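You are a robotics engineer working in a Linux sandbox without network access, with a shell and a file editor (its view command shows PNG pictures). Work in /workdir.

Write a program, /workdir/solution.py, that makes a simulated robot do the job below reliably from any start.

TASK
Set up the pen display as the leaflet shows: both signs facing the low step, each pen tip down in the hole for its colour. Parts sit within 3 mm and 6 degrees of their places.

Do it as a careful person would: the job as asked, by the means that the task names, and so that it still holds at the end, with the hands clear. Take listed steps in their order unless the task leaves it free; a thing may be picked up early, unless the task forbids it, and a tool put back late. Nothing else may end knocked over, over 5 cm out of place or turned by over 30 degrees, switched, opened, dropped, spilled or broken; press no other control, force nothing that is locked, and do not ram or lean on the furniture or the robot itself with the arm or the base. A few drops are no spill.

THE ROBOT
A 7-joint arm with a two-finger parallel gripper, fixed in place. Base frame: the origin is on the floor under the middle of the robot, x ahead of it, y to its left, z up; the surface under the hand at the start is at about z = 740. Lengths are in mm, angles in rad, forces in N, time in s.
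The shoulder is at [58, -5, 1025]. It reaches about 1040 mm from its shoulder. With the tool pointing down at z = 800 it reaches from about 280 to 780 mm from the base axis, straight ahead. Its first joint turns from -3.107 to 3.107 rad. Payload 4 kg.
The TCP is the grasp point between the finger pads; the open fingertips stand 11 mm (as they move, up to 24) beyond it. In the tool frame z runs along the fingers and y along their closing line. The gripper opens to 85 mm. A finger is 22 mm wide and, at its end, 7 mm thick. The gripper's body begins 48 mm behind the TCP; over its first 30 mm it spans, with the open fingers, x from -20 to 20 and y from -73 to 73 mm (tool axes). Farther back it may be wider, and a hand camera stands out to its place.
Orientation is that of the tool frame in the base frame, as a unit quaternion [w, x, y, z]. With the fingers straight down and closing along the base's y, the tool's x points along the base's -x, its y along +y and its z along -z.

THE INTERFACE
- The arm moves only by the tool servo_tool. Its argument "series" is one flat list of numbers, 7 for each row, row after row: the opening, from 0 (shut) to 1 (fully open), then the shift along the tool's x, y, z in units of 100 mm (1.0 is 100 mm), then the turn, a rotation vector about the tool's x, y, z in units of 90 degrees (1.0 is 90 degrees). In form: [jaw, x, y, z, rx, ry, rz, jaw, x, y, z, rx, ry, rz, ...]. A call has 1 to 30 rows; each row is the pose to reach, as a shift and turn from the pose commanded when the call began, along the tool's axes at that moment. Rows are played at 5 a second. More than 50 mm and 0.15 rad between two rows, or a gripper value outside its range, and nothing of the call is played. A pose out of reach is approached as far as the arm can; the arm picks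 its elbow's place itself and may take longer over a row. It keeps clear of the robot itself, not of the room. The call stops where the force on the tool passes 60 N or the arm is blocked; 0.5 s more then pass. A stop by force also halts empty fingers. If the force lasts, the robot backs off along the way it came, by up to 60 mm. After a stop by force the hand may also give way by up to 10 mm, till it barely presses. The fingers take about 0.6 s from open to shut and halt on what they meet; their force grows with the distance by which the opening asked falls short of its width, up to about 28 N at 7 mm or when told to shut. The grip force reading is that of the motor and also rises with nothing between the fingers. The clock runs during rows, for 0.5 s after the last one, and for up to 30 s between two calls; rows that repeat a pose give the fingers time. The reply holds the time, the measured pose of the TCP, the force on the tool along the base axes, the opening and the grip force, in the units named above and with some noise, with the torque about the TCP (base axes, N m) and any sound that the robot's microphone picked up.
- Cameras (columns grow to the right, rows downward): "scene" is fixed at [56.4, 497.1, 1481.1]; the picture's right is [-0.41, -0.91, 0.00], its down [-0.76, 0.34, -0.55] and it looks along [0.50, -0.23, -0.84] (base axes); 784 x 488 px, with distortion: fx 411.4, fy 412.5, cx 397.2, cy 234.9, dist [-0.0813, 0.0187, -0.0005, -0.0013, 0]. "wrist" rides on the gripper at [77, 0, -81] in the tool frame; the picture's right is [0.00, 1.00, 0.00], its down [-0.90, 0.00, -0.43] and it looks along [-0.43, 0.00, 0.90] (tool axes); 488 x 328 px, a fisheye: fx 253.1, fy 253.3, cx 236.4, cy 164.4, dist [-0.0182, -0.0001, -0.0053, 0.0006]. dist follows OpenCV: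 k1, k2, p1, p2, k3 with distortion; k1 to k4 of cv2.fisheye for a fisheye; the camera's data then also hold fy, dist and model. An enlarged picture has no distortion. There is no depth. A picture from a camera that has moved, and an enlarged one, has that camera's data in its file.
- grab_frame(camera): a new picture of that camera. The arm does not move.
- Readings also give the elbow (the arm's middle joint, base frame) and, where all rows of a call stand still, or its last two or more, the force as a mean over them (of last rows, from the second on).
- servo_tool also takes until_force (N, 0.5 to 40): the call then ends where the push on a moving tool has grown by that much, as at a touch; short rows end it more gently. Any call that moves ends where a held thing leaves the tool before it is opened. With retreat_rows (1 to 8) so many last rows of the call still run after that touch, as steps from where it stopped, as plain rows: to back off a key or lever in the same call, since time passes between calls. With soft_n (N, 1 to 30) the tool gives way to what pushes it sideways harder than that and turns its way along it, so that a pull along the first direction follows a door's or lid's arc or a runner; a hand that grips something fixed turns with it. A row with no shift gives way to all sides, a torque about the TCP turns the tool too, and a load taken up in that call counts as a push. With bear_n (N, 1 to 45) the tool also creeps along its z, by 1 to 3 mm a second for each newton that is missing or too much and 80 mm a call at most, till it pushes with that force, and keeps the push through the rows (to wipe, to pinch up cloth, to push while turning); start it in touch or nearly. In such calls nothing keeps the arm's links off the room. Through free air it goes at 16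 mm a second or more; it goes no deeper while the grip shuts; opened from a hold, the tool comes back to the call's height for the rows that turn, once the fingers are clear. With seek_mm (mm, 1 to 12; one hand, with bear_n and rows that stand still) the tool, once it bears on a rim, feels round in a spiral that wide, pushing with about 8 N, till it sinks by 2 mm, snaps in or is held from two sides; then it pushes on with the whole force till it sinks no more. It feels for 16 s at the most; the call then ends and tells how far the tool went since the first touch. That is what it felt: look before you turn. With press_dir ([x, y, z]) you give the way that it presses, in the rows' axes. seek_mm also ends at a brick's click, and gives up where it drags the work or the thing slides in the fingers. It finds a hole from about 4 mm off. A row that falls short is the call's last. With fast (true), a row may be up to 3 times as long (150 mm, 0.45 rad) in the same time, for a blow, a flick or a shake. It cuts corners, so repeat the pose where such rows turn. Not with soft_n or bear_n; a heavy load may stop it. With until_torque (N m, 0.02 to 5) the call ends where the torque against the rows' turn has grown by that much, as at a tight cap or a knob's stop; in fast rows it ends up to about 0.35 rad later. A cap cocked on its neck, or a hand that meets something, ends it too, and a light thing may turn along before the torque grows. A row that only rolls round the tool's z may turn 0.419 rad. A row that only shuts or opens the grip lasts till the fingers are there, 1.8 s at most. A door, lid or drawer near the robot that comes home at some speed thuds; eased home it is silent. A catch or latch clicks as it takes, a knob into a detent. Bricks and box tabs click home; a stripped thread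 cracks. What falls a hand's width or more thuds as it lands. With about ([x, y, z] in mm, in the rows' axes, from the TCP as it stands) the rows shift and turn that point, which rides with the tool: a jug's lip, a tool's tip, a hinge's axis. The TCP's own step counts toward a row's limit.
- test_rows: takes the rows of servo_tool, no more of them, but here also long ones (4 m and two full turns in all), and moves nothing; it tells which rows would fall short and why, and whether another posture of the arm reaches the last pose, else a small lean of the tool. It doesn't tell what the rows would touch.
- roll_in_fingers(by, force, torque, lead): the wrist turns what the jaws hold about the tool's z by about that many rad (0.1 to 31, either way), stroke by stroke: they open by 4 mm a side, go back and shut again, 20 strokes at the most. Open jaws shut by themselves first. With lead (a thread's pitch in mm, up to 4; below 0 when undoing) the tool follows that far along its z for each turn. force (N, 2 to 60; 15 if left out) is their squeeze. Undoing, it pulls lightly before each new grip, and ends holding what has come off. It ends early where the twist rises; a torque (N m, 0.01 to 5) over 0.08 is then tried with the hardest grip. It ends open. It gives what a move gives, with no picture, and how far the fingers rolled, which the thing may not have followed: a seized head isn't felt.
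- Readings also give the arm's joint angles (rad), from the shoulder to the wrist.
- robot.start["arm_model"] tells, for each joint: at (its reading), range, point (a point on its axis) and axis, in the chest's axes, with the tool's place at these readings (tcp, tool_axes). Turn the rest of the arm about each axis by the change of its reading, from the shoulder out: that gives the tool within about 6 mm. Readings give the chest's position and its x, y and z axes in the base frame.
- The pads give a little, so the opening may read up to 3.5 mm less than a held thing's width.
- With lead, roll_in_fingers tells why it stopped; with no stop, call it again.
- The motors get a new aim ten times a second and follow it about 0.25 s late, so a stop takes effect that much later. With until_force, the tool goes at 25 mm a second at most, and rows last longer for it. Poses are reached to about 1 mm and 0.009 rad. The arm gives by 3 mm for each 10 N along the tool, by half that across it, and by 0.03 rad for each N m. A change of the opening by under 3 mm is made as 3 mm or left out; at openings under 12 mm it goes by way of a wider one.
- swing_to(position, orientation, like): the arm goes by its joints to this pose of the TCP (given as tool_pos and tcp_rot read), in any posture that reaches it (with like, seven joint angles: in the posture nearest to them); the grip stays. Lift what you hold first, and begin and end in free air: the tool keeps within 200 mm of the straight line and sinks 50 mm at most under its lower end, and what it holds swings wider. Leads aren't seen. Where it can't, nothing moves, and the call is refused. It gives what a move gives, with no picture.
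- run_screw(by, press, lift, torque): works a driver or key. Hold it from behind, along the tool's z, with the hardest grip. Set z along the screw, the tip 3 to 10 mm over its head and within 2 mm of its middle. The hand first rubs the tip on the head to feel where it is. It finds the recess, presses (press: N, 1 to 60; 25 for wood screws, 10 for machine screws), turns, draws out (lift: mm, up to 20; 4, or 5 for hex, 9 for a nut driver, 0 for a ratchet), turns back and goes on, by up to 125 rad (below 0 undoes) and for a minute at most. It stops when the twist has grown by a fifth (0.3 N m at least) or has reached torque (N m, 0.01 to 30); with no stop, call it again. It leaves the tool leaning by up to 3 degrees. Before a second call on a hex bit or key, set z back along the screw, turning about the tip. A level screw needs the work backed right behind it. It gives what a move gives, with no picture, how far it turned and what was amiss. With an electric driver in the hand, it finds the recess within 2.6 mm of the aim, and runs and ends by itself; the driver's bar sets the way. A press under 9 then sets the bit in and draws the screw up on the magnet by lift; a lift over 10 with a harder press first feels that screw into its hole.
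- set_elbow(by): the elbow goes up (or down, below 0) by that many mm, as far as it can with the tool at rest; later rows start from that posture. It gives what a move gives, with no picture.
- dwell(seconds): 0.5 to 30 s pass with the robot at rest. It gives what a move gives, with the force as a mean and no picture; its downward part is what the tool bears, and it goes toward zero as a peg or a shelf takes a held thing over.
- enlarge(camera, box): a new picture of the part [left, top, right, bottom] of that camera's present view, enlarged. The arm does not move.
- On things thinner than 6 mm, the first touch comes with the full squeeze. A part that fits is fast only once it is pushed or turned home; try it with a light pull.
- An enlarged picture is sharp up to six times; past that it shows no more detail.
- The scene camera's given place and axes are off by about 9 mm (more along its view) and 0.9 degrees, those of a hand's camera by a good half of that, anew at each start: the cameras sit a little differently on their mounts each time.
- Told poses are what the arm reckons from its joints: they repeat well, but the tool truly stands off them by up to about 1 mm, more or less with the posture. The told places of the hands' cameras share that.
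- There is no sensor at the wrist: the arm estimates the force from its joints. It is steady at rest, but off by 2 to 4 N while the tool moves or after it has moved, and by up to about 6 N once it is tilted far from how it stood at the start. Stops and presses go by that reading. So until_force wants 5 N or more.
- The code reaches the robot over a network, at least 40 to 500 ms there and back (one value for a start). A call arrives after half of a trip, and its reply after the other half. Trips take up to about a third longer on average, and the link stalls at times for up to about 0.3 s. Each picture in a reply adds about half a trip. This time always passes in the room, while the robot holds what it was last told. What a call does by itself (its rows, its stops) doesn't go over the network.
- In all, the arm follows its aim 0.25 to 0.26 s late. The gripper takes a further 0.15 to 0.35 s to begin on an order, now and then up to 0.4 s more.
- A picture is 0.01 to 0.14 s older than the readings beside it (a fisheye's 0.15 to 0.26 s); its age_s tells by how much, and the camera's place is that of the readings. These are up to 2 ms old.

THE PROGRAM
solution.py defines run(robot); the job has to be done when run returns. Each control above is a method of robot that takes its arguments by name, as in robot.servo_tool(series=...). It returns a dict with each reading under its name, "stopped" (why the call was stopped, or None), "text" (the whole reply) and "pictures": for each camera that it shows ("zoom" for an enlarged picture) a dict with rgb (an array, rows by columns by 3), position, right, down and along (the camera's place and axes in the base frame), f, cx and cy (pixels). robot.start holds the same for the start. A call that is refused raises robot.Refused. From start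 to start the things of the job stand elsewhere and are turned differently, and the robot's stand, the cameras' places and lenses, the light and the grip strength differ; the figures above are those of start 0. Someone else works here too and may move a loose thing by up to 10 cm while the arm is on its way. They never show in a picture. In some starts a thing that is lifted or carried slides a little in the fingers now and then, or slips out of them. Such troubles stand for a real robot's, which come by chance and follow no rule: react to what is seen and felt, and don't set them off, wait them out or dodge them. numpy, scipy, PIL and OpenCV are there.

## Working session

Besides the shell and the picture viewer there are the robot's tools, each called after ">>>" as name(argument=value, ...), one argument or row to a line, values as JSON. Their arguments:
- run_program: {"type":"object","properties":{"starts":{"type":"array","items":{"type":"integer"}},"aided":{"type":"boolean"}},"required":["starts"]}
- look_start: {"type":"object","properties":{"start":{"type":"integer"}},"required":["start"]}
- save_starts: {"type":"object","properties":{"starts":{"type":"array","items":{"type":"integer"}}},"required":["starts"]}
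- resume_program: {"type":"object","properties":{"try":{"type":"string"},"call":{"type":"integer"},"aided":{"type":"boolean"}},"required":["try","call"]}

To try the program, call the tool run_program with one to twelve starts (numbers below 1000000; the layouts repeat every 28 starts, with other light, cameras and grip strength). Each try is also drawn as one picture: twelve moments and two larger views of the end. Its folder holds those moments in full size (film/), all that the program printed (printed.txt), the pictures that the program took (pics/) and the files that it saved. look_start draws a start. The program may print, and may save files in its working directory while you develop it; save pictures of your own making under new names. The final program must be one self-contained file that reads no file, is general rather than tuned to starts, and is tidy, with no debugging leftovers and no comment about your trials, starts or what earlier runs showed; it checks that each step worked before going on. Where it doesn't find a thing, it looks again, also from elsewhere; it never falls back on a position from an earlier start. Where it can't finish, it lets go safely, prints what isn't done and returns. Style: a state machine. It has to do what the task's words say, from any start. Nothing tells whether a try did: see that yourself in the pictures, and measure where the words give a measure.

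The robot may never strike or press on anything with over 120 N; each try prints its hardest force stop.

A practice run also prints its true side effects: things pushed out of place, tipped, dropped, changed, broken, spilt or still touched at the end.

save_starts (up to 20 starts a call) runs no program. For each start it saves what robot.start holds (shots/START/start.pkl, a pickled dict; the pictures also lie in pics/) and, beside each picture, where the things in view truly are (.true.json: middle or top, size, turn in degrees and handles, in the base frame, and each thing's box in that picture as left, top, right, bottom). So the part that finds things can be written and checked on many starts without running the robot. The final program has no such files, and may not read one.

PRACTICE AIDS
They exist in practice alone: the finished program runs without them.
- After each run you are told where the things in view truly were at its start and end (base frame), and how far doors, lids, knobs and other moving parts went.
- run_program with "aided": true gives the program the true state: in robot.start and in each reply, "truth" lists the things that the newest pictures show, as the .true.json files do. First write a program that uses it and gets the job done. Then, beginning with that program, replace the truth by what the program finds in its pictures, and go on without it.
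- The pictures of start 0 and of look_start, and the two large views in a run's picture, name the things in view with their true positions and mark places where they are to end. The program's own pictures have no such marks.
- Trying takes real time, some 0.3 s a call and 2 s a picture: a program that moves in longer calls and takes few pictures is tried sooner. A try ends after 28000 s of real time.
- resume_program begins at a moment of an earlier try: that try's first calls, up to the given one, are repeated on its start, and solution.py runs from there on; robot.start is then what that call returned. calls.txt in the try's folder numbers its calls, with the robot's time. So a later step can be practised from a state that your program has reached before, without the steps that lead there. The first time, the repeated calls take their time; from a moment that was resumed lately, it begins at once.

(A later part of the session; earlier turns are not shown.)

View /workdir/dev/a.png

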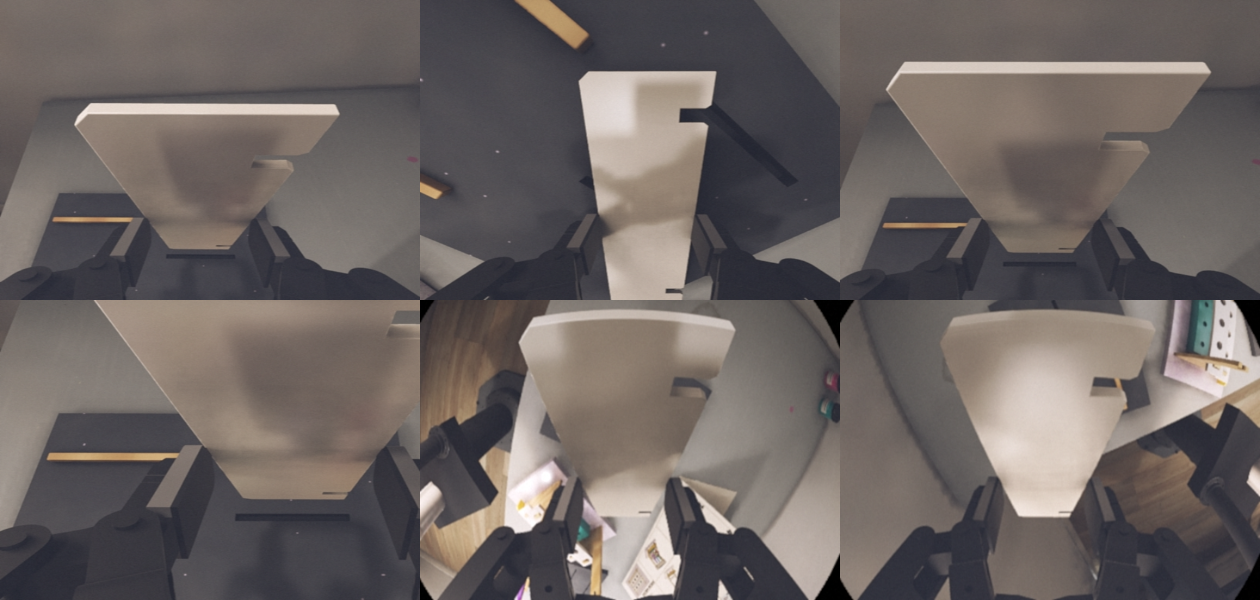

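```bash
cd /workdir/dev; ls; wc -l p*.py; cat mk.sh; md5sum ../final_v1.py.txt
```

```text
a.png
b.png
b53.txt
c.png
cat.py
clean1.py
dbg.py
downs.py
e2.py
e3.py
ed.py
faults.txt
held_data.py
hooks.py
lay.py
lg.sh
lib0.py
m0.png
m12.png
m18.png
m24.png
m6.png
meas.py
meas2.py
mk.sh
mode.txt
mont.py
off.py
p1_geom.py
p2_vision.py
p3_arm.py
p4_world.py
p5_look.py
p6_move.py
p7_job.py
pen_test.py
plan_test.py
rec_test.py
rect.py
resume.txt
sheet.py
summ.py
t.py
t1.py
t10.py
t11.py
t12.py
t13.py
t14.py
t15.py
t16.py
t17.py
t18.py
t19.py
t2.py
t20.py
t21.py
t22.py
t2b.py
t3.py
t4.py
t5.py
t6.py
t7.py
t8.py
t9.py
unused.py
x_run.py
   236 p1_geom.py
   264 p2_vision.py
   220 p3_arm.py
   339 p4_world.py
   233 p5_look.py
   197 p6_move.py
   575 p7_job.py
    34 pen_test.py
    29 plan_test.py
  2127 total
#!/bin/bash
# mk.sh        -> development build (with log lines);  mk.sh final -> clean build
cd /workdir/dev
if [ "$1" = final ]; then cat p[0-9]_*.py | grep -v '#dbg' > ../solution.py
else cat p[0-9]_*.py dbg.py $1 > ../solution.py; fi
python3 -m py_compile ../solution.py
2589ddf6494c87b8bebf62ad385315d4  ../final_v1.py.txt
```

```bash
cd /workdir/dev; cat p5_look.py
```

```text
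# ---------------------------------------------------------------- finding things

ROUGH = doubt([5, 5, 8], [0.015, 0.015, 0.05])
ON_TABLE = doubt([2, 2, 0.6], [0.002, 0.002, 0.012])
ASKEW = doubt([4, 4, 4], [0.1, 0.1, 0.06])


def ranked(fits):
    return sorted(fits, key=lambda fit: -fit.share ** 2 * np.sqrt(fit.count))


def find_level(holder, shape, centre, half, views, others, spread):
    """The best fit of a holder, dressed as shape, within half of centre. Its outline fits either way round."""
    def either_way(T, views):
        return [refine(shape, T @ flat(0, 0, 0, flip), views, others, spread) for flip in HALF_TURNS]

    level, yaws = shift(*centre[:2], holder.height), np.arange(0, np.pi, 0.05)
    fits = [fit for view in views for T in sweep(holder.outline, level, view, others, half, yaws, 6)
            for fit in either_way(T, [view])]
    return ranked(either_way(hunt(shape, ranked(fits)[0].T, views, others, spread).T, views))[0]


def fit_steps(T, view, others, tool):
    """A side in the fingers shows only its rim: the edges across it tell how it has slid, the others how it leans."""
    slides = doubt([3, 0, 5], [0, 0.08, 0], tool)[:, [0, 2, 4]]
    leans = doubt([0.01, 0.6, 0.01], [0.006, 1e-4, 0.006], tool)
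    best = best_twists(lambda twists, blur: edge_scores(SIDE_STEPS, T, twists, view, others, blur), slides, 6000, 0.08)
    return hunt(SIDE, T @ untwist(best[0]), [view], others, leans, 300)


def pen_samples(eye):
    """Points on a pen's coloured part, and points just outside of that part's outline as it is seen from eye."""
    heights = np.r_[21.5:32:1.5, 32:128:6, 128:144.5:1]
    axis, radii = heights[:, None] * UP, np.interp(heights, *PEN_COLOURED)[:, None]
    side = unit(np.cross(UP, eye))
    spokes = [np.cos(angle) * side + np.sin(angle) * np.cross(UP, side) for angle in EIGHTH_TURNS]
    inside = np.vstack([axis + k * (radii - 1.2) * side for k in (-1, 0, 1)])
    around = np.vstack([axis + (radii + 1.5) * spoke for spoke in spokes]
                       + [z * UP + r * spoke for z, r in ((18.5, 4), (16.5, 4), (146.5, 1.5)) for spoke in spokes])
    rays = around[:, None] + unit(around - eye)[:, None] * np.arange(-30, 31, 1.5)[:, None]
    covered = np.hypot(rays[..., 0], rays[..., 1]) < np.interp(rays[..., 2], *PEN_COLOURED, left=-1, right=-1) + 0.7
    return inside, around[~covered.any(1)]


def contrast(view, hue, T, twists, samples, blur):
    """How much more the hue shows at a shape's inner samples than at its outer ones, at each twist from T."""
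    inside, outside = (lookup(view.field(blur, hue), scattered(view, T, twists, points)).mean(1) for points in samples)
    return inside - outside


def fit_pen(hue, T, views, others, spread, tries=1500):
    """A pen's glitter blurs its edges, so it is fitted by its colour. The colour's contrast stands for the share."""
    samples = [(view, [points[view.unhidden(apply(T, points), others)]
                       for points in pen_samples(apply(inv(T), view.camera[:3, 3]))]) for view in views]

    def score(twists, blur):
        return sum((contrast(view, hue, T, twists, pair, blur) for view, pair in samples if min(map(len, pair)) >= 12),
                   np.zeros(len(twists))) / len(views)

    best = best_twists(score, spread, tries, 0.01)[:1]
    found = T @ untwist(best[0])
    in_view = sum(view.unhidden(apply(found, np.arange(20.0, 145.0)[:, None] * UP), others).sum() for view in views)
    return Fit(found, np.sqrt(max(score(best, 1.0)[0], 0.0) * 1.2), in_view)


def fit_pen_end(T, view, others, tool):
    """A pen in the fingers shows little but where its colour ends. Returns the nearest pose that agrees with that."""
    end = 20 * UP + 5.5 * unit(apply(inv(T), view.camera[:3, 3]) * (1, 1, 0))

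    def moved(turn, slide):
        return T @ tool @ pose(turn=(0, 0.08 * turn, 0)) @ inv(tool) @ shift(0, 0, -2 * slide)

    def pixels(steps):
        return view.pixels(np.array([apply(moved(*step), end) for step in steps]))

    here, turned, slid = pixels([(0, 0), (0.1, 0), (0, 0.1)])
    steps = np.linspace(-5, 5, 251)[:, None] * unit(np.array([turned - here, slid - here]) @ (slid - here))
    tints = unit(lookup(view.soft, pixels(steps)) + 10) - np.median(unit(view.soft + 10), (0, 1))
    own = np.median(tints[:40], 0)
    agreement = (tints @ own - np.linalg.norm(np.cross(tints, own), axis=1)) / (own @ own)
    last = np.argmax(np.cumsum(np.clip(agreement, -0.3, 0.7) - 0.3))
    clear = view.unhidden(np.array([apply(moved(*steps[k]), end) for k in (0, last, 125)]), others).all()
    log("  pen end", steps[last], clear, own)  #dbg
    return moved(*steps[last]) if clear and 40 < last < 245 else T


def pen_stands(hue, T, views, others):
    """Whether views from different sides all show a pen at T, leaning no more than it can with its tip in the hole."""
    fits = [fit_pen(hue, T, [view], others, 2 * PENS.play) for view in views]
    together = fit_pen(hue, T, views, others, doubt([1.5, 1.5, 4], [0.08, 0.08, 1e-4], shift(0, 0, 58)), 3000)
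    lean = np.linalg.norm(apply(inv(T) @ together.T, PEN.high[2] * UP)[:2])
    log("  stands", [(round(fit.share, 2), fit.count) for fit in fits], round(lean, 1))  #dbg
    return (lean < 10 and sum(fit.good(0.6, 20) for fit in fits) >= 2
            and all(fit.good(0.42, 15) or fit.blind for fit in fits))


def pen_colour(hue, T, views, others):
    """How well the upper end of a pen at T, where it doesn't mirror the light, agrees with the hue."""
    points = apply(T, np.arange(122.0, 145.0, 0.5)[:, None] * UP)
    colours = np.vstack([lookup(view.soft, view.pixels(points[view.unhidden(points, others)])) for view in views])
    return float(likeness(colours, hue).mean()) if len(colours) else 0.0


def hue_patches(view, hue, z, width, others):
    """The larger patches of this hue that are less wide than width, each as points at height z."""
    image, plane = view.top_down(z, view.camera[:2, 3], 560, 2.0)
    mask = cv2.morphologyEx(likeness(image, hue), cv2.MORPH_TOPHAT, np.ones((width // 2, width // 2))) > 0.25
    mask[mask] = view.unhidden(plane[mask], others)
    count, labels = cv2.connectedComponents(cv2.morphologyEx(mask.astype(np.uint8), cv2.MORPH_CLOSE, np.ones((3, 3))))
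    sizes = np.bincount(labels.ravel())
    return [plane[labels == k] for k in sorted(range(1, count), key=lambda k: -sizes[k])[:5] if sizes[k] > 80]


def loosely(part):
    """The doubt about a part that may lean on something."""
    middle = shift(*part.shape.middle)
    return doubt([12, 12, 14], [0.25, 0.25, 1e-4], middle) if part.kind is PENS else doubt([5] * 3, [0.14] * 3, middle)


def fit_near(part, T, views, others, spread, tries=1500):
    if part.kind is PENS:
        return fit_pen(part.hue, T, views, others, spread, tries)
    return hunt(part.shape, T, views, others, spread, tries)


def plate_samples(shape):
    """Points on a flat shape's middle plane: some just within its outline, some just outside of it."""
    normal = np.eye(3)[np.argmin(shape.high - shape.low)]
    out = np.cross(shape.tangents, normal)
    points = np.vstack([shape.points + k * out for k in (-5, 5)])[np.tile(np.linalg.norm(out, axis=1) > 0.5, 2)]
    points -= np.outer(points @ normal, normal)
    within = ((points[:, None] > shape.boxes[:, 0]) & (points[:, None] < shape.boxes[:, 1])).all(2).any(1)
    return points[within][::5], points[~within][::5]


def silhouette_poses(part, view, middles):
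    """Poses, tilted ones too, at which a flat part would cover a patch of its hue that has one of these middles."""
    samples, found = plate_samples(part.shape), []
    spread = doubt([14] * 3, [0.45] * 3, shift(*part.kind.balance))
    for middle, lie, yaw in product(middles, part.kind.lies, EIGHTH_TURNS):
        T = part.kind.lying(lie, *middle[:2], middle[2] - 10, yaw)
        best = best_twists(lambda twists, blur: contrast(view, part.hue, T, twists, samples, blur), spread, 1500)[:1]
        found.append((contrast(view, part.hue, T, best, samples, 1.4)[0], T @ untwist(best[0])))
    return [T for _, T in sorted(found, key=lambda option: -option[0])[:4]]


def unexplained(view, part, world):
    """The view without the other things' edges, which could be taken for the part's."""
    rest = View(view.lens, view.carrier, view.mount, view.width)
    for thing in world.standing(part, *world.pens) if part.kind is not PENS else ():
        points, tangents = visible_edges(thing.shape, thing.T, view, world.solids(part, thing))
        strokes = view.pixels(apply(thing.T, np.stack([points - 2.2 * tangents, points + 2.2 * tangents], 1)))
        cv2.polylines(rest.valid, list(np.round(strokes).astype(np.int32)), False, 0, 2)
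    return rest


def level_poses(part, view, others, areas):
    """Poses in which the view may show the part lying level in one of the areas, each a centre and a half width."""
    poses = [T for centre, half in areas for lie in part.kind.lies for z in TABLE_Z + np.array([0, 22, 54]) for T in
             sweep(part.shape, part.kind.lying(lie, *centre[:2], z), view, others, half, np.arange(0, 6.28, 0.06))]
    return [fit.T for fit in ranked(refine(part.shape, T, [view], others, ASKEW) for T in poses)[:6]]


def in_reach(point):
    return 330 < np.linalg.norm(point[:2]) < 900


def lying_poses(part, view, rest, others):
    """Poses in which the part may lie loose, going by the view's hues and the edges that nothing else explains."""
    kind, eye = part.kind, view.camera[:3, 3]
    patches = hue_patches(view, part.hue, TABLE_Z + 45, 26 if kind is PENS else 110, others) if part.hue else []
    if kind is PENS:
        return [kind.lying(X_UP, *(eye + (patch.mean(0) - eye) * (eye[2] - z - 5) / (eye[2] - patch[0, 2]))[:2], z,
                           main_direction(patch)) for patch in patches for z in (TABLE_Z + 6, TABLE_Z + 45)]
    middles = [patch.mean(0) for patch in patches if in_reach(patch.mean(0))]
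    areas = [(middle, 50) for middle in middles]
    if kind is RISERS:
        return level_poses(part, rest, others, areas)
    return level_poses(part, rest, others, areas + [(eye, 330)]) + silhouette_poses(part, view, middles)


def guess_poses(part, view, world):
    """Fits of a lost part to the view, best first: in a seat, under the place where it was last, or lying loose."""
    others, last, rest = world.solids(part), part.last_pose, unexplained(view, part, world)
    seated = [min((seat.T @ flat(0, 0, 0, spin) for spin in HALF_TURNS), key=lambda T: apart(T, last)[1])
              for seat in world.seats_for(part)]
    fallen = [world.fallen(part, last @ turn_about(part.kind.balance, (pitch, 0, 0))) for pitch in (0, 0.45, -0.45)]
    fits = [fit_near(part, T, [rest], others, loosely(part), 3000)
            for T in seated + [last] + fallen + lying_poses(part, view, rest, others)]
    return ranked(fit for fit in fits if fit.good(0.5) and world.can_be_at(part, fit.T)
                  and in_reach(apply(fit.T, part.shape.middle)))


def loose_fits(part, T, views, others):
    """Fits of the part near T, to close views.

    A pen or sign may lie either way round, a sign on either face; a sign on end leans one way or the other."""
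    def closing_in(T, scales):
        for scale in scales:
            fit = fit_near(part, T, views, others, scale * loosely(part), int(1500 + 4500 * scale))
            T = fit.T
        return fit

    if part.kind is PENS:
        rough = closing_in(T, (1.5, 1, 0.3)).T
        return [closing_in(rough @ turn_about((0, 0, 82.5), (flip, 0, 0)), (0.3, 0.1)) for flip in HALF_TURNS]
    fits = [closing_in(T, (scale, 0.3)) for scale in (1, 0.5)]
    if part.kind in SIGNS and abs(T[2, 0]) > 0.9:
        fits += [closing_in(T @ turn_about((-88 * T[2, 0], 0, 0), (0, 0, lean)), (0.5, 0.3)) for lean in (-0.18, 0.18)]
    if part.kind in SIGNS:
        fits.append(closing_in(ranked(fits)[0].T @ turn_about(part.shape.middle, (0, np.pi, 0)), (0.3, 0.15)))
    for fit in fits:
        if part.kind in SIGNS and not faces_front(part.shape, fit.T, views, others):
            fit.T = fit.T @ flat(0, 0, 0, np.pi)
    return fits


def faces_front(sign, T, views, others):
    """Whether a sign at T has its print on the front. Print makes the brightness of a face vary."""
    x, z = np.meshgrid(np.arange(-65.0, 65.0, 0.7), np.arange(12.0, sign.high[2] - 5, 0.7))
    votes = 0.0
    for view in views:
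        facing = -unit(apply(inv(T), view.camera[:3, 3]) - sign.middle)[1]
        points = apply(T, np.stack([x, np.full_like(x, -2 * np.sign(facing)), z], -1))
        seen = view.unhidden(points.reshape(-1, 3), others).reshape(x.shape)
        grey = lookup(view.soft, view.pixels(points)).mean(2)
        steps = np.abs(grey[:, 3:] - grey[:, :-3])[seen[:, 3:] & seen[:, :-3]]
        if len(steps) > 300:
            log("  print", round(facing, 2), steps.mean() / (grey.mean() + 20))  #dbg
            votes += facing * np.clip(steps.mean() / (grey.mean() + 20) / 0.026 - 1, -1, 1)
    return votes >= 0
```

```bash
cd /workdir/dev; cat p7_job.py | head -300
```

```text
# ---------------------------------------------------------------- the job

TROUBLES_PER_PART, TROUBLES_IN_ALL = 20, 30

# Where a part is set down, attempt after attempt: steps along and across the fingers' pads.
NUDGES = [(0, 0), (0, 0), (0.5, 0), (-0.5, 0), (0, 0.6), (0, -0.6), (1, 0), (-1, 0), (2, 0), (-2, 0), (0, 0)]


class Job:
    """The state machine. Each state does one step, checks it and returns the next state, or raises Trouble."""

    def __init__(self, robot):
        self.robot = robot
        self.arm = Arm(robot)
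        self.eyes = Eyes(robot, self.arm)
        self.world = World(self.arm)
        self.mover = Mover(self.arm, self.world)
        self.overviews = []
        self.part = self.transfer = self.origin = None
        self.attempts = self.troubles = 0
        self.surveyed = False

    def run(self):
        state = self.find_base
        state = resume(self) or state  #dbg
        while state:
            state = hook(self, state) or state  #dbg
            try:
                state = state()
            except (Trouble, self.robot.Refused) as trouble:
                print(f"{state.__name__} {self.part.name if self.part else ''}: {trouble}")
                log("TROUBLE", trouble, self.arm.reply["t"], self.arm.width, self.arm.reply["stopped"])  #dbg
                state = self.after_trouble(state)
        missing = [part.name for part in self.world.parts if not part.done]
        print("Not done: " + ", ".join(missing) if missing else "The pen display is set up.")
        verdict(self)  #dbg

    def after_trouble(self, state):
        self.troubles += 1
        if self.part:
            self.part.troubles += 1
        if state in (self.approach, self.take):
            self.part.failed_grasps.append(self.transfer.grasp)
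        if state == self.park:
            return None
        if (state == self.put_back and self.arm.holding) or self.troubles > TROUBLES_IN_ALL + 2:
            return self.park
        return self.recover

    # ---- looking

    def facing(self, target):
        """The yaw that keeps the wrist's present roll over the target."""
        return np.arctan2(target[1], target[0]) + np.clip(self.arm.roll_at(self.arm.T), -2.2, 2.2)

    def yaws_round(self, target, heading, count):
        """Two yaws across a heading and, as a third, one along it, in the order in which the wrist comes to them."""
        bearing = np.arctan2(target[1], target[0])
        rolls = wrap(heading + QUARTER_TURNS - bearing)
        chosen = [rolls[1], rolls[3], min(rolls[::2], key=abs)][:count]
        return bearing + np.array(sorted(chosen, reverse=bool(self.arm.roll_at(self.arm.T) > 0)))

    def go_and_see(self, target, distance, yaw=None):
        self.mover.travel(self.mover.vantage(target, self.facing(target) if yaw is None else yaw, distance))

    def look_round(self, centre, radius):
        """Goes over centre and then round it, and yields a wide view from each place."""
        bearing = np.arctan2(centre[1], centre[0])
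        spots = [(0, 0)] + [(radius * np.cos(a), radius * np.sin(a)) for a in bearing + np.roll(QUARTER_TURNS, -1)]
        for k, spot in enumerate(spots):
            target = np.array([*np.add(centre[:2], spot), TABLE_Z])
            target[:2] = unit(target[:2]) * np.clip(np.linalg.norm(target[:2]), 380, 700)
            self.go_and_see(target, 420, np.arctan2(target[1], target[0]) + 1.3 * (-1) ** k)
            yield self.eyes.wide()

    def spot_holder(self, holder, views, centre, half):
        """Searches the views for the holder. Tells whether it is there."""
        shape, others = self.world.dressed(holder)
        spread = ON_TABLE if self.surveyed or holder is not self.world.base else ROUGH
        fit = find_level(holder, shape, centre, half, views, others, spread)
        log("  spot", holder.name, twist(fit.T), round(fit.share, 2), fit.count)  #dbg
        if fit.good(0.6, 100):
            holder.set(fit.T)
        return fit.good(0.6, 100)

    def find_holder(self, holder, centre, half):
        if not any(self.spot_holder(holder, [view], centre, half) for view in self.look_round(centre, 0.6 * half)):
            self.troubles += 5
            raise Trouble(f"the {holder.name} is nowhere to be seen")

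    def find_again(self, holder):
        """Finds a holder that seemed to have moved. If it has not, it shows poorly, and less is asked of its fits."""
        before = holder.T
        self.find_holder(holder, holder.centre, 200)
        distance, angle = apart(before, holder.T)
        if distance < 2 and angle < 0.015:
            holder.least_share = max(holder.least_share - 0.1, 0.35)

    def measure_holder(self, holder):
        """Fits the holder and its load to a new picture. Returns that view, or None if the holder isn't there."""
        shape, others = self.world.dressed(holder)
        view = self.eyes.close(shape, holder.T, others)
        fit = hunt(shape, flat(*holder.T[:2, 3], holder.height, yaw_of(holder.T)), [view], others, ON_TABLE)
        log("  holder", holder.name, twist(inv(holder.T) @ fit.T), round(fit.share, 2), fit.count)  #dbg
        if fit.good(holder.least_share):
            holder.set(fit.T)
        return view if fit.good(holder.least_share) or fit.blind else None

    def measure_part(self, part, *spreads, views=None):
        """Fits the part to the views or a new one, with more doubt only where that fits clearly better.

        Tells whether it is there."""
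        others, best = self.world.solids(part), None
        views = views or [self.eyes.close(part.shape, part.T, others, 18)]
        for spread in spreads:
            fit = fit_near(part, part.T, views, others, spread)
            if best is None or fit.share > best.share + 0.08:
                best = fit
            log("  part", twist(inv(part.T) @ fit.T), round(fit.share, 2), fit.count)  #dbg
            if best.good(0.75, 20):
                break
        seen = best.good(0.45 if part.kind is PENS else 0.6, 20)
        if seen and part.kind is not PENS:
            part.set(best.T)
        return seen or best.blind

    def measure_held(self):
        """Follows a part that has slid in the fingers, as far as the camera can tell."""
        part, tool = self.part, inv(self.part.local)
        if self.transfer.grasp.width > 20:
            self.measure_part(part, doubt([1.5, 0.5, 1.5], [0.006, 0.02, 0.006], tool),
                              doubt([5, 0.5, 7], [0.01, 0.12, 0.01], tool))
        elif part.kind is SIDES:
            others = self.world.solids(part)
            fit = fit_steps(part.T, self.eyes.close(SIDE, part.T, others, 18), others, tool)
            log("  steps", twist(inv(part.T) @ fit.T), round(fit.share, 2), fit.count)  #dbg
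            if self.world.can_be_at(part, fit.T):
                part.set(fit.T)
        elif part.kind is not PENS:
            self.measure_part(part, doubt([2.5, 0.5, 0.01], [0.006, 1e-4, 0.006], shift(*tool[:3, 3])))

    def examine(self, part, T):
        """The fit of a part that is expected near T, to pictures from several sides."""
        world, centre, pen, views = self.world, apply(T, part.shape.middle), part.kind is PENS, []
        others = world.solids(part)
        for yaw in self.yaws_round(centre, main_direction(apply(T, part.kind.points)), 3 if pen else 2):
            self.go_and_see(centre, max(250, TABLE_Z + 320 - centre[2]), yaw)
            views.append(unexplained(self.eyes.close(part.shape, T, others, 50), part, world))
        for seat in world.seats_for(part) if pen else ():
            if np.linalg.norm(seat.T[:2, 3] - centre[:2]) < 60 and pen_stands(part.hue, seat.T, views, others):
                return Fit(seat.T, 1.0, 300)
        fits = loose_fits(part, T, views, others)
        for fit in fits:
            fit.T = world.rested(part, fit.T)
            log("  examine", twist(fit.T), round(fit.share, 2), fit.count, world.can_be_at(part, fit.T), round(world.gap(apply(fit.T, part.kind.points), part), 1))  #dbg
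        fits = [fit for fit in fits
                if world.can_be_at(part, fit.T) and world.gap(apply(fit.T, part.kind.points), part) < 8]
        return ranked(fits + [Fit(T, 0, 0)])[0]

    def display_views(self, target, distance, count):
        """Views of the display from its front and back, and a third one from a side."""
        base, views = self.world.base, []
        for yaw in self.yaws_round(target, yaw_of(base.T), count):
            self.go_and_see(target, distance, yaw)
            views.append(self.measure_holder(base))
        if not all(views):
            raise Trouble("the base is not where it was")
        return views

    def settle(self, part, seat, seated):
        """Notes the part as sitting in the seat if it was measured there. Tells whether it was."""
        miss, angle = part.kind.miss(seat.holder.T @ seated, part.T)
        log("  settle", twist(inv(seat.holder.T @ seated) @ part.T), round(miss, 2)) if miss < 5 and angle < 0.4 else 0  #dbg
        sits = miss < 1 and angle < (0.07 if seat is part.seat else 0.035)
        if sits:
            part.sit(seat, seated)
        return sits

    def found_at(self, part, T):
        """Notes where the part was found: in a seat, or loose."""
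        part.rest_on(None, T)
        seats = self.world.free(self.world.rests[part.kind] + [part.seat])
        any(self.settle(part, seat, seat.local @ flat(0, 0, 0, spin))
            for seat in seats for spin in (part.kind.spins if seat is part.seat else QUARTER_TURNS))

    # ---- states: getting to know the table

    def find_base(self):
        arm, base = self.arm, self.world.base
        self.part, self.surveyed, self.overviews = None, False, []
        found = not self.troubles and self.spot_holder(base, [self.eyes.lens], arm.T[:3, 3], 500)
        arm.play(arm.through(self.mover.rising(arm.T, TABLE_Z + 340 - arm.T[2, 3])))
        if not found:
            self.find_holder(base, arm.T[:3, 3], 500)
        return self.calibrate

    def calibrate(self):
        """Learns from six views of the base how the hand camera sits."""
        eyes, base = self.eyes, self.world.base
        centre, views, poses = base.T[:3, 3], [], []
        for distance, roll in ((400, 2.1), (400, 0), (400, -2.1), (240, -2.1), (240, 0), (240, 2.1)):
            self.go_and_see(centre, distance, np.arctan2(centre[1], centre[0]) + roll)
            if distance > 300:
                self.overviews.append(eyes.wide())
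            views.append(eyes.close(BASE, base.T, [], 16))
            poses.append(find_level(base, BASE, centre, 45, views[-1:], [], 2 * ROUGH).T)
            mount, T, residual = calibrate(views, poses, eyes.told_mount)
            if residual > 2.0:
                raise Trouble("the views of the base disagree")
            eyes.mount = mount
            base.set(T)
        log("  base", twist(T), "residual", residual, twist(inv(eyes.told_mount) @ mount))  #dbg
        for view in self.overviews:
            view.mount = eyes.mount
        return self.find_boards

    def find_boards(self):
        centre = self.world.base.centre
        for board in (self.world.pen_board, self.world.parts_board):
            if not self.spot_holder(board, self.overviews, centre, 500):
                self.find_holder(board, centre, 500)
        return self.read_pen_board

    def read_pen_board(self):
        """Tells the pens apart by their colours, and the signs' faces by their print."""
        world, board, views = self.world, self.world.pen_board, []
        for side, y in ((1, 70), (-1, -20)):
            self.go_and_see(apply(board.T, (0, y, 20)), 360, yaw_of(board.T) + side * np.pi / 2)
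            views.append(self.measure_holder(board))
        if not all(views):
            raise Trouble("the pen board is not where it was")
        shares = np.array([[pen_colour(pen.hue, other.T, views, world.solids(other)) for other in world.pens]
                           for pen in world.pens])
        sockets = [world.pens[k].place for k in linear_sum_assignment(-shares)[1]]
        log("  colours", shares[linear_sum_assignment(-shares)])  #dbg
        for pen, socket in zip(world.pens, sockets):
            pen.sit(socket, socket.local)
        for sign in world.signs:
            if not faces_front(sign.shape, sign.T, views, world.solids(sign)):
                sign.local = sign.local @ flat(0, 0, 0, np.pi)
        self.surveyed, self.part = True, world.riser
        world.riser.last_pose = world.parts_board.T @ flat(70, 60, 0, np.pi / 2)
        return self.search

    # ---- states: moving one part

    def choose(self):
        """Picks a part of the leaflet's next step that the fingers can get at. Without the stand, nothing follows."""
        waiting = [part for part in self.world.parts if not part.done]
        hopeful = [part for part in waiting if part.troubles < TROUBLES_PER_PART]
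        self.part = None
        if any(part.kind in STAND and part not in hopeful for part in waiting):
            return self.park
        if not hopeful:
            return self.inspect
        for self.part in hopeful:
            if not self.part.known:
                return self.search
        due = [part for part in hopeful if part.step == hopeful[0].step]
        for self.part in due:
            self.transfer = self.mover.plan(self.part)
            if self.transfer:
                return self.approach
        self.part = min(due, key=lambda part: (part.place is not None, part.troubles))
        return self.drag

    def approach(self):
        """Goes over the part and makes sure that it is there."""
        part = self.part
        log("  plan", self.transfer.seat.holder.name, twist(self.transfer.seated), "grasp", twist(self.transfer.grasp.T), round(self.transfer.cost, 1))  #dbg
        self.arm.jaw = self.transfer.grasp.opening / 85
        self.mover.travel(self.mover.above(part.T @ self.transfer.grasp.T, 50, 60))
        if part.kind is PENS and part.holder and not self.measure_holder(part.holder):
            raise Trouble(f"the {part.holder.name} is not where it was")
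        if not self.measure_part(part, part.kind.play, 2.5 * part.kind.play):
            raise Trouble("it is not where it was")
        return self.take

    def take(self):
        arm, part, grasp = self.arm, self.part, self.transfer.grasp
        pick, lift = part.T @ grasp.T, self.world.lift_to_free(part, part.T)
        arm.play(arm.through(self.mover.sinking(self.mover.run_up(pick, grasp.opening)), 20))
        deeper, step, force, leeway, relief = (5, 1.5, 6, 2, 0) if grasp.shallow else (0, 5, 12, 3.5, 1.5)
        way, lowest = arm.through([shift(0, 0, 6) @ pick], 5), shift(0, 0, -deeper) @ pick
        if not arm.play(way + arm.line(lowest, step, way[-1]) + [lowest], until_force=force):
            log("  touch", arm.T[:3, 3] - pick[:3, 3], arm.force)  #dbg
            if arm.T[2, 3] - pick[2, 3] > leeway:
                raise Trouble("the fingers met something")
            arm.move(shift(0, 0, relief) @ arm.aim)
        arm.open_to(0)
        log("  grip", arm.width, arm.force, twist(inv(pick) @ arm.T))  #dbg
        if not -3.7 < arm.width - grasp.width < 2.5:
            raise Trouble("the fingers closed on something else")
        self.origin, loose = arm.T, part.place is None
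        part.rest_on(arm, arm.T @ untwist(twist(inv(arm.T) @ pick) * (1, 0, 1, 0, 1, 0)) @ inv(grasp.T))
        if part.kind is PENS and part.T[2, 2] > 0.9:
            arm.move(shift(*lift * part.T[:3, 2] / part.T[2, 2]) @ self.origin, step=8)
        else:
```

```bash
cd /workdir/dev; cat p7_job.py | tail -n +301
```

```text
            if loose:
                self.work_free()
            arm.move(shift(0, 0, max(lift, 13 * loose)) @ self.origin, step=8)
        log("  lifted", arm.force)  #dbg
        return self.carry

    def work_free(self):
        """Lifts a loose part a little. If it has jammed in a board, whose weight then shows, rocks it free."""
        arm, raised = self.arm, shift(0, 0, 13) @ self.origin
        arm.move(raised, step=3)
        for turn in np.array([(0.12, 0, 0), (0, 0.1, 0), (0.2, 0, 0), (0, 0, 0.1)]):
            log("  rock?", arm.force)  #dbg
            if arm.force[2] < -3.6:
                arm.play(arm.through([raised @ pose(turn=turn), raised @ pose(turn=-turn), raised, raised, raised]))

    def hand_for(self, height, aside=(0, 0, 0)):
        """The tool's pose that puts the held part so high over its seat."""
        seat = self.transfer.seat
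        frame = seat.holder.T @ shift(*seat.local[:3, 3])
        tipped = frame @ turn_about((0, 0, 16), (seat.tilt, 0, 0)) @ shift(0, 0, height) @ inv(frame)
        return shift(*aside) @ tipped @ self.transfer.T @ inv(self.part.local)

    def height(self):
        balance = self.part.kind.balance
        return apply(self.part.T, balance)[2] - apply(self.transfer.T, balance)[2]

    def has_swung(self):
        return apart(self.transfer.grasp.T, inv(self.part.local))[1] > 0.12

    def lower(self, poses, force):
        """Lowers the part until it touches. A touch higher than the seat's rim shows that it has slid by so much."""
        if self.arm.play(poses, until_force=force):
            return
        excess = self.height() - self.transfer.seat.sink - 1.5
        log("  felt", self.height(), self.arm.force, str(self.arm.reply["stopped"])[:30])  #dbg
        if excess > 32:
            raise Trouble("something is in the way")
        if excess > 1:
            self.part.set(shift(0, 0, -excess) @ self.part.T)

    def carry(self):
        """Brings the part over its seat, looks whether that is still there, and goes down to it."""
        part, seat, self.attempts = self.part, self.transfer.seat, 0
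        aside = -8 * seat.holder.T[:3, 1] * (part.kind is RAILS)
        self.mover.travel(self.mover.above(self.hand_for(seat.sink + 8, aside), 15, 25))
        self.measure_held()
        if self.has_swung():
            return self.rethink
        if not self.measure_holder(seat.holder):
            return self.follow_holder
        self.lower(self.arm.through(self.mover.sinking(self.hand_for(seat.sink + 8, aside)), 5), 12)
        return self.insert

    def rethink(self):
        """Finds a new move for a part that has swung in the fingers."""
        self.part.troubles += 1
        transfer = self.mover.replan(self.part, Grasp(inv(self.part.local), self.transfer.grasp.widths))
        if transfer is None or self.part.troubles >= TROUBLES_PER_PART:
            return self.put_back
        self.transfer = transfer
        return self.carry

    def follow_holder(self):
        """Finds the base or board again, with the part in the hand."""
        self.find_again(self.transfer.seat.holder)
        return self.rethink

    def insert(self):
        """Lines the part up with its seat and lowers it; where it lands on a rim, lifts it for another attempt.

        A sign that stops a little high has one end on a rim; if it does so every time, it has slid in the fingers."""
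        arm, part, seat = self.arm, self.part, self.transfer.seat
        pointed = part.kind is PENS and seat.sink > 0
        if self.height() < seat.sink + 5:
            arm.move(shift(0, 0, seat.sink + 8 - self.height()) @ arm.aim, step=6)
        if self.attempts == len(NUDGES):
            part.troubles += 1
            return self.put_back
        view = self.measure_holder(seat.holder)
        if not view:
            return self.follow_holder
        if pointed and (self.attempts or part.troubles):
            part.set(fit_pen_end(part.T, view, self.world.solids(part), inv(part.local)))
            if self.has_swung():
                return self.rethink
        across = unit(arm.T[:3, 1] * (1, 1, 0))
        aside = (6 if pointed else 2) * np.dot(NUDGES[self.attempts], [np.cross(across, UP), across])
        self.attempts += 1
        arm.move(self.hand_for(seat.sink + 3, aside), step=6)
        if pointed:
            way = [self.hand_for(seat.sink - 20, aside), self.hand_for(seat.sink - 32), self.hand_for(seat.drop)]
        else:
            way = [self.hand_for(seat.drop, aside)]
        self.lower(arm.through(way + way[-1:], 4 if pointed else 2), 8)
        if seat.tilt and 6 < self.height() < 15:
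            self.work_down()
        log("  down ", twist(inv(self.transfer.T) @ self.part.T), seat.holder.T[:3, :3].T @ arm.force)  #dbg
        self.measure_held()
        log("  seen ", twist(inv(self.transfer.T) @ self.part.T))  #dbg
        upright = apart(self.transfer.T, part.T)[1] < 0.06 + seat.tilt
        doubtful = part.kind in SIGNS and self.attempts < 7 and self.height() > 6
        return self.release if upright and self.height() < seat.caught and not doubtful else self.insert

    def work_down(self):
        """Works a tipped sign down whose notches rub on the sides. If it were pulled back, it could take them along."""
        seat = self.transfer.seat
        for aside in (0, 1, -1):
            poses = [self.hand_for(seat.drop, k * seat.T[:3, 0]) for k in (aside, aside, 0, 0)]
            self.arm.play(self.arm.through(poses, 2), until_force=14)
            log("  work down", aside, self.height(), self.arm.force, str(self.arm.reply["stopped"])[:30])  #dbg
            if self.height() < 6 or self.arm.force[2] > 20:
                break

    def release(self):
        """Lets go and draws back. Behind a tipped part there is no room: there the hand leaves toward the front."""
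        arm, seat = self.arm, self.transfer.seat
        back = arm.aim
        if seat.tilt:
            arm.open_to(self.transfer.grasp.parting, shift(*-0.8 * seat.T[:3, 1]) @ arm.aim)
            top = apply(seat.T, (0, 0, self.part.shape.high[2] - 2.5))
            back = turn_about(top, (0.22 - seat.tilt) * seat.T[:3, 0]) @ arm.aim
        else:
            arm.open_to(self.transfer.grasp.parting)
        self.part.rest_on(seat.holder, self.transfer.T)
        way = self.mover.rising(back @ shift(0, 0, -30), 30)
        arm.play(arm.through([back] + way + way[-1:], 10))
        if seat is not self.part.seat:
            return self.locate
        return self.check_pen if self.part.kind is PENS else self.check

    def check(self):
        """Sees whether the part sits in its seat, a sign with its print to the front. If not, it is taken anew."""
        part, others = self.part, self.world.solids(self.part)
        views = self.display_views(part.centre, 250, 2) if part in self.world.signs else None
        if not self.measure_part(part, part.kind.play, ASKEW, views=views):
            raise Trouble("it is not in its place")
        if views and not faces_front(part.shape, part.T, views, others):
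            return self.locate
        return self.choose if self.settle(part, self.transfer.seat, self.transfer.seated) else self.locate

    def check_pen(self):
        """Sees from two sides whether the pen stands in its hole."""
        arm, pen, others = self.arm, self.part, self.world.solids(self.part)
        views = [self.eyes.close(PEN, pen.T, others, 18)]
        self.go_and_see(pen.centre, 250, yaw_of(arm.T) - np.copysign(np.pi / 2, arm.roll_at(arm.T)))
        views.append(self.eyes.close(PEN, pen.T, others, 18))
        if not pen_stands(pen.hue, pen.T, views, others):
            return self.locate
        pen.sit(pen.seat, pen.local)
        return self.choose

    # ---- states: when something has gone wrong

    def locate(self):
        """Measures a part that has been left somewhere for a new grasp."""
        self.part.troubles += 1
        fit = self.examine(self.part, self.part.T)
        if not fit.good(min(self.part.kind.clear_fit, 0.7)):
            return self.search
        self.found_at(self.part, fit.T)
        return self.choose

    def drag(self):
        """Drags a part with the fingertips to where they can get round it. It may catch, so each drag differs."""
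        arm, part = self.arm, self.part
        ways = list(islice(self.mover.drag_ways(part), 2 * part.drags + 1))
        if not ways:
            part.troubles += 4
            raise Trouble("the fingers cannot get at it")
        hand, stroke, step = ways[2 * part.drags % len(ways)]
        part.drags += 1
        log("  drag", twist(hand), step[:3, 3])  #dbg
        arm.jaw = DRAG_OPENING / 85
        self.mover.travel(self.mover.above(hand, 30, 40))
        arm.play(arm.through(self.mover.sinking(shift(0, 0, 8) @ hand), 15))
        if arm.move(shift(0, 0, -6) @ hand, step=3, until_force=6):
            raise Trouble("it is not under the fingers")
        arm.play([arm.aim] * 4 + arm.line(stroke @ arm.aim, 3), bear_n=6, until_force=22)
        part.rest_on(None, step @ part.T)
        arm.play(arm.through(self.mover.rising(arm.aim, 45), 10))
        return self.locate

    def put_back(self):
        """Sets the part down where it was taken."""
        arm, part = self.arm, self.part
        self.mover.travel(self.mover.above(self.origin, 30, 25))
        arm.play(arm.through(self.mover.sinking(self.origin), 4), until_force=8)
        arm.open_to(self.transfer.grasp.opening)
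        part.rest_on(None, part.T)
        arm.play(arm.through(self.mover.rising(arm.aim @ shift(0, 0, -30), 30), 10))
        return self.survey

    def recover(self):
        """Gets the hand clear, then carries on with the part or looks at everything again."""
        arm, part = self.arm, self.part
        held = part is not None and part.holder is arm
        if held and arm.holding:
            hopeful = part.troubles < TROUBLES_PER_PART and self.troubles < TROUBLES_IN_ALL
            return self.carry if hopeful else self.put_back
        if held:
            part.lose()
        elif part is not None and part.known:
            part.rest_on(None, part.T)
        arm.open_to(max(arm.width + 6, 16))
        arm.play(arm.through(self.mover.rising(arm.aim, max(45, TABLE_Z + 250 - arm.aim[2, 3])), 10))
        if self.troubles >= TROUBLES_IN_ALL:
            return self.park
        return self.survey if self.surveyed else self.find_base

    def survey(self):
        """Measures the base and the boards anew with the parts that wait on them, and finds one that has been moved."""
        for holder in self.world.holders:
            self.go_and_see(holder.centre, 400)
            if not self.measure_holder(holder):
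                self.find_again(holder)
            for part in self.world.parts:
                if part.holder is holder and part.kind in STAND and not part.done:
                    self.measure_part(part, part.kind.play)
        return self.locate if self.part and self.part.known and self.part.troubles < TROUBLES_PER_PART else self.choose

    def search(self):
        """Looks for the part all round its last place. A clear fit ends the search; else all the views must choose."""
        part, views, tried, fits = self.part, [], [], []
        part.lose()
        for view in self.look_round(part.last_pose[:3, 3], 220):
            views.append(view)
            guesses = guess_poses(part, view, self.world)
            log("  guesses", [(twist(g.T).round(1).tolist(), round(g.share, 2), g.count) for g in guesses[:4]])  #dbg
            for guess in guesses[:3]:
                if not any(part.kind.alike(guess.T, T) for T in tried):
                    tried.append(guess.T)
                    fit = self.examine(part, guess.T)
                    if fit.good(part.kind.clear_fit):
                        self.found_at(part, fit.T)
                        return self.choose
                    fits += [fit] * fit.good(0.62)
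        if not fits:
            part.troubles += 3
            raise Trouble("it is nowhere to be seen")
        others, spread = self.world.solids(part), 0.1 * loosely(part)
        self.found_at(part, max(fits, key=lambda fit: fit.share * fit_near(part, fit.T, views, others, spread).share).T)
        return self.choose

    # ---- states: the end

    def inspect(self):
        """Looks the whole display over. A sign or pen that has left its place is set in again."""
        world = self.world
        views = self.display_views(apply(world.base.T, (0, 0, 90)), 330, 3)
        for part in [part for part in world.signs + world.pens if part.done]:
            if part.kind is PENS:
                stays = pen_stands(part.hue, part.T, views, world.solids(part))
            else:
                fit = hunt(part.shape, part.T, views, world.solids(part), 2 * part.kind.play)
                log("  inspect", part.name, twist(inv(part.T) @ fit.T), round(fit.share, 2), fit.count)  #dbg
                stays = fit.good(0.45) and part.kind.miss(part.T, fit.T)[0] < 1.3
            if not stays:
                self.part = part
                raise Trouble("it has left its place")
        return self.park

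    def park(self):
        """Leaves the hand empty, open and well over the table."""
        arm = self.arm
        if arm.holding:
            arm.move(shift(0, 0, TABLE_Z - arm.aim[2, 3]) @ arm.aim, step=5, until_force=8)
            arm.open_to(arm.width + 14)
            self.part.lose()
        arm.play(arm.through(self.mover.rising(arm.aim, TABLE_Z + 340 - arm.aim[2, 3])))
        arm.open_to(85)
        return None


def run(robot):
    Job(robot).run()
```

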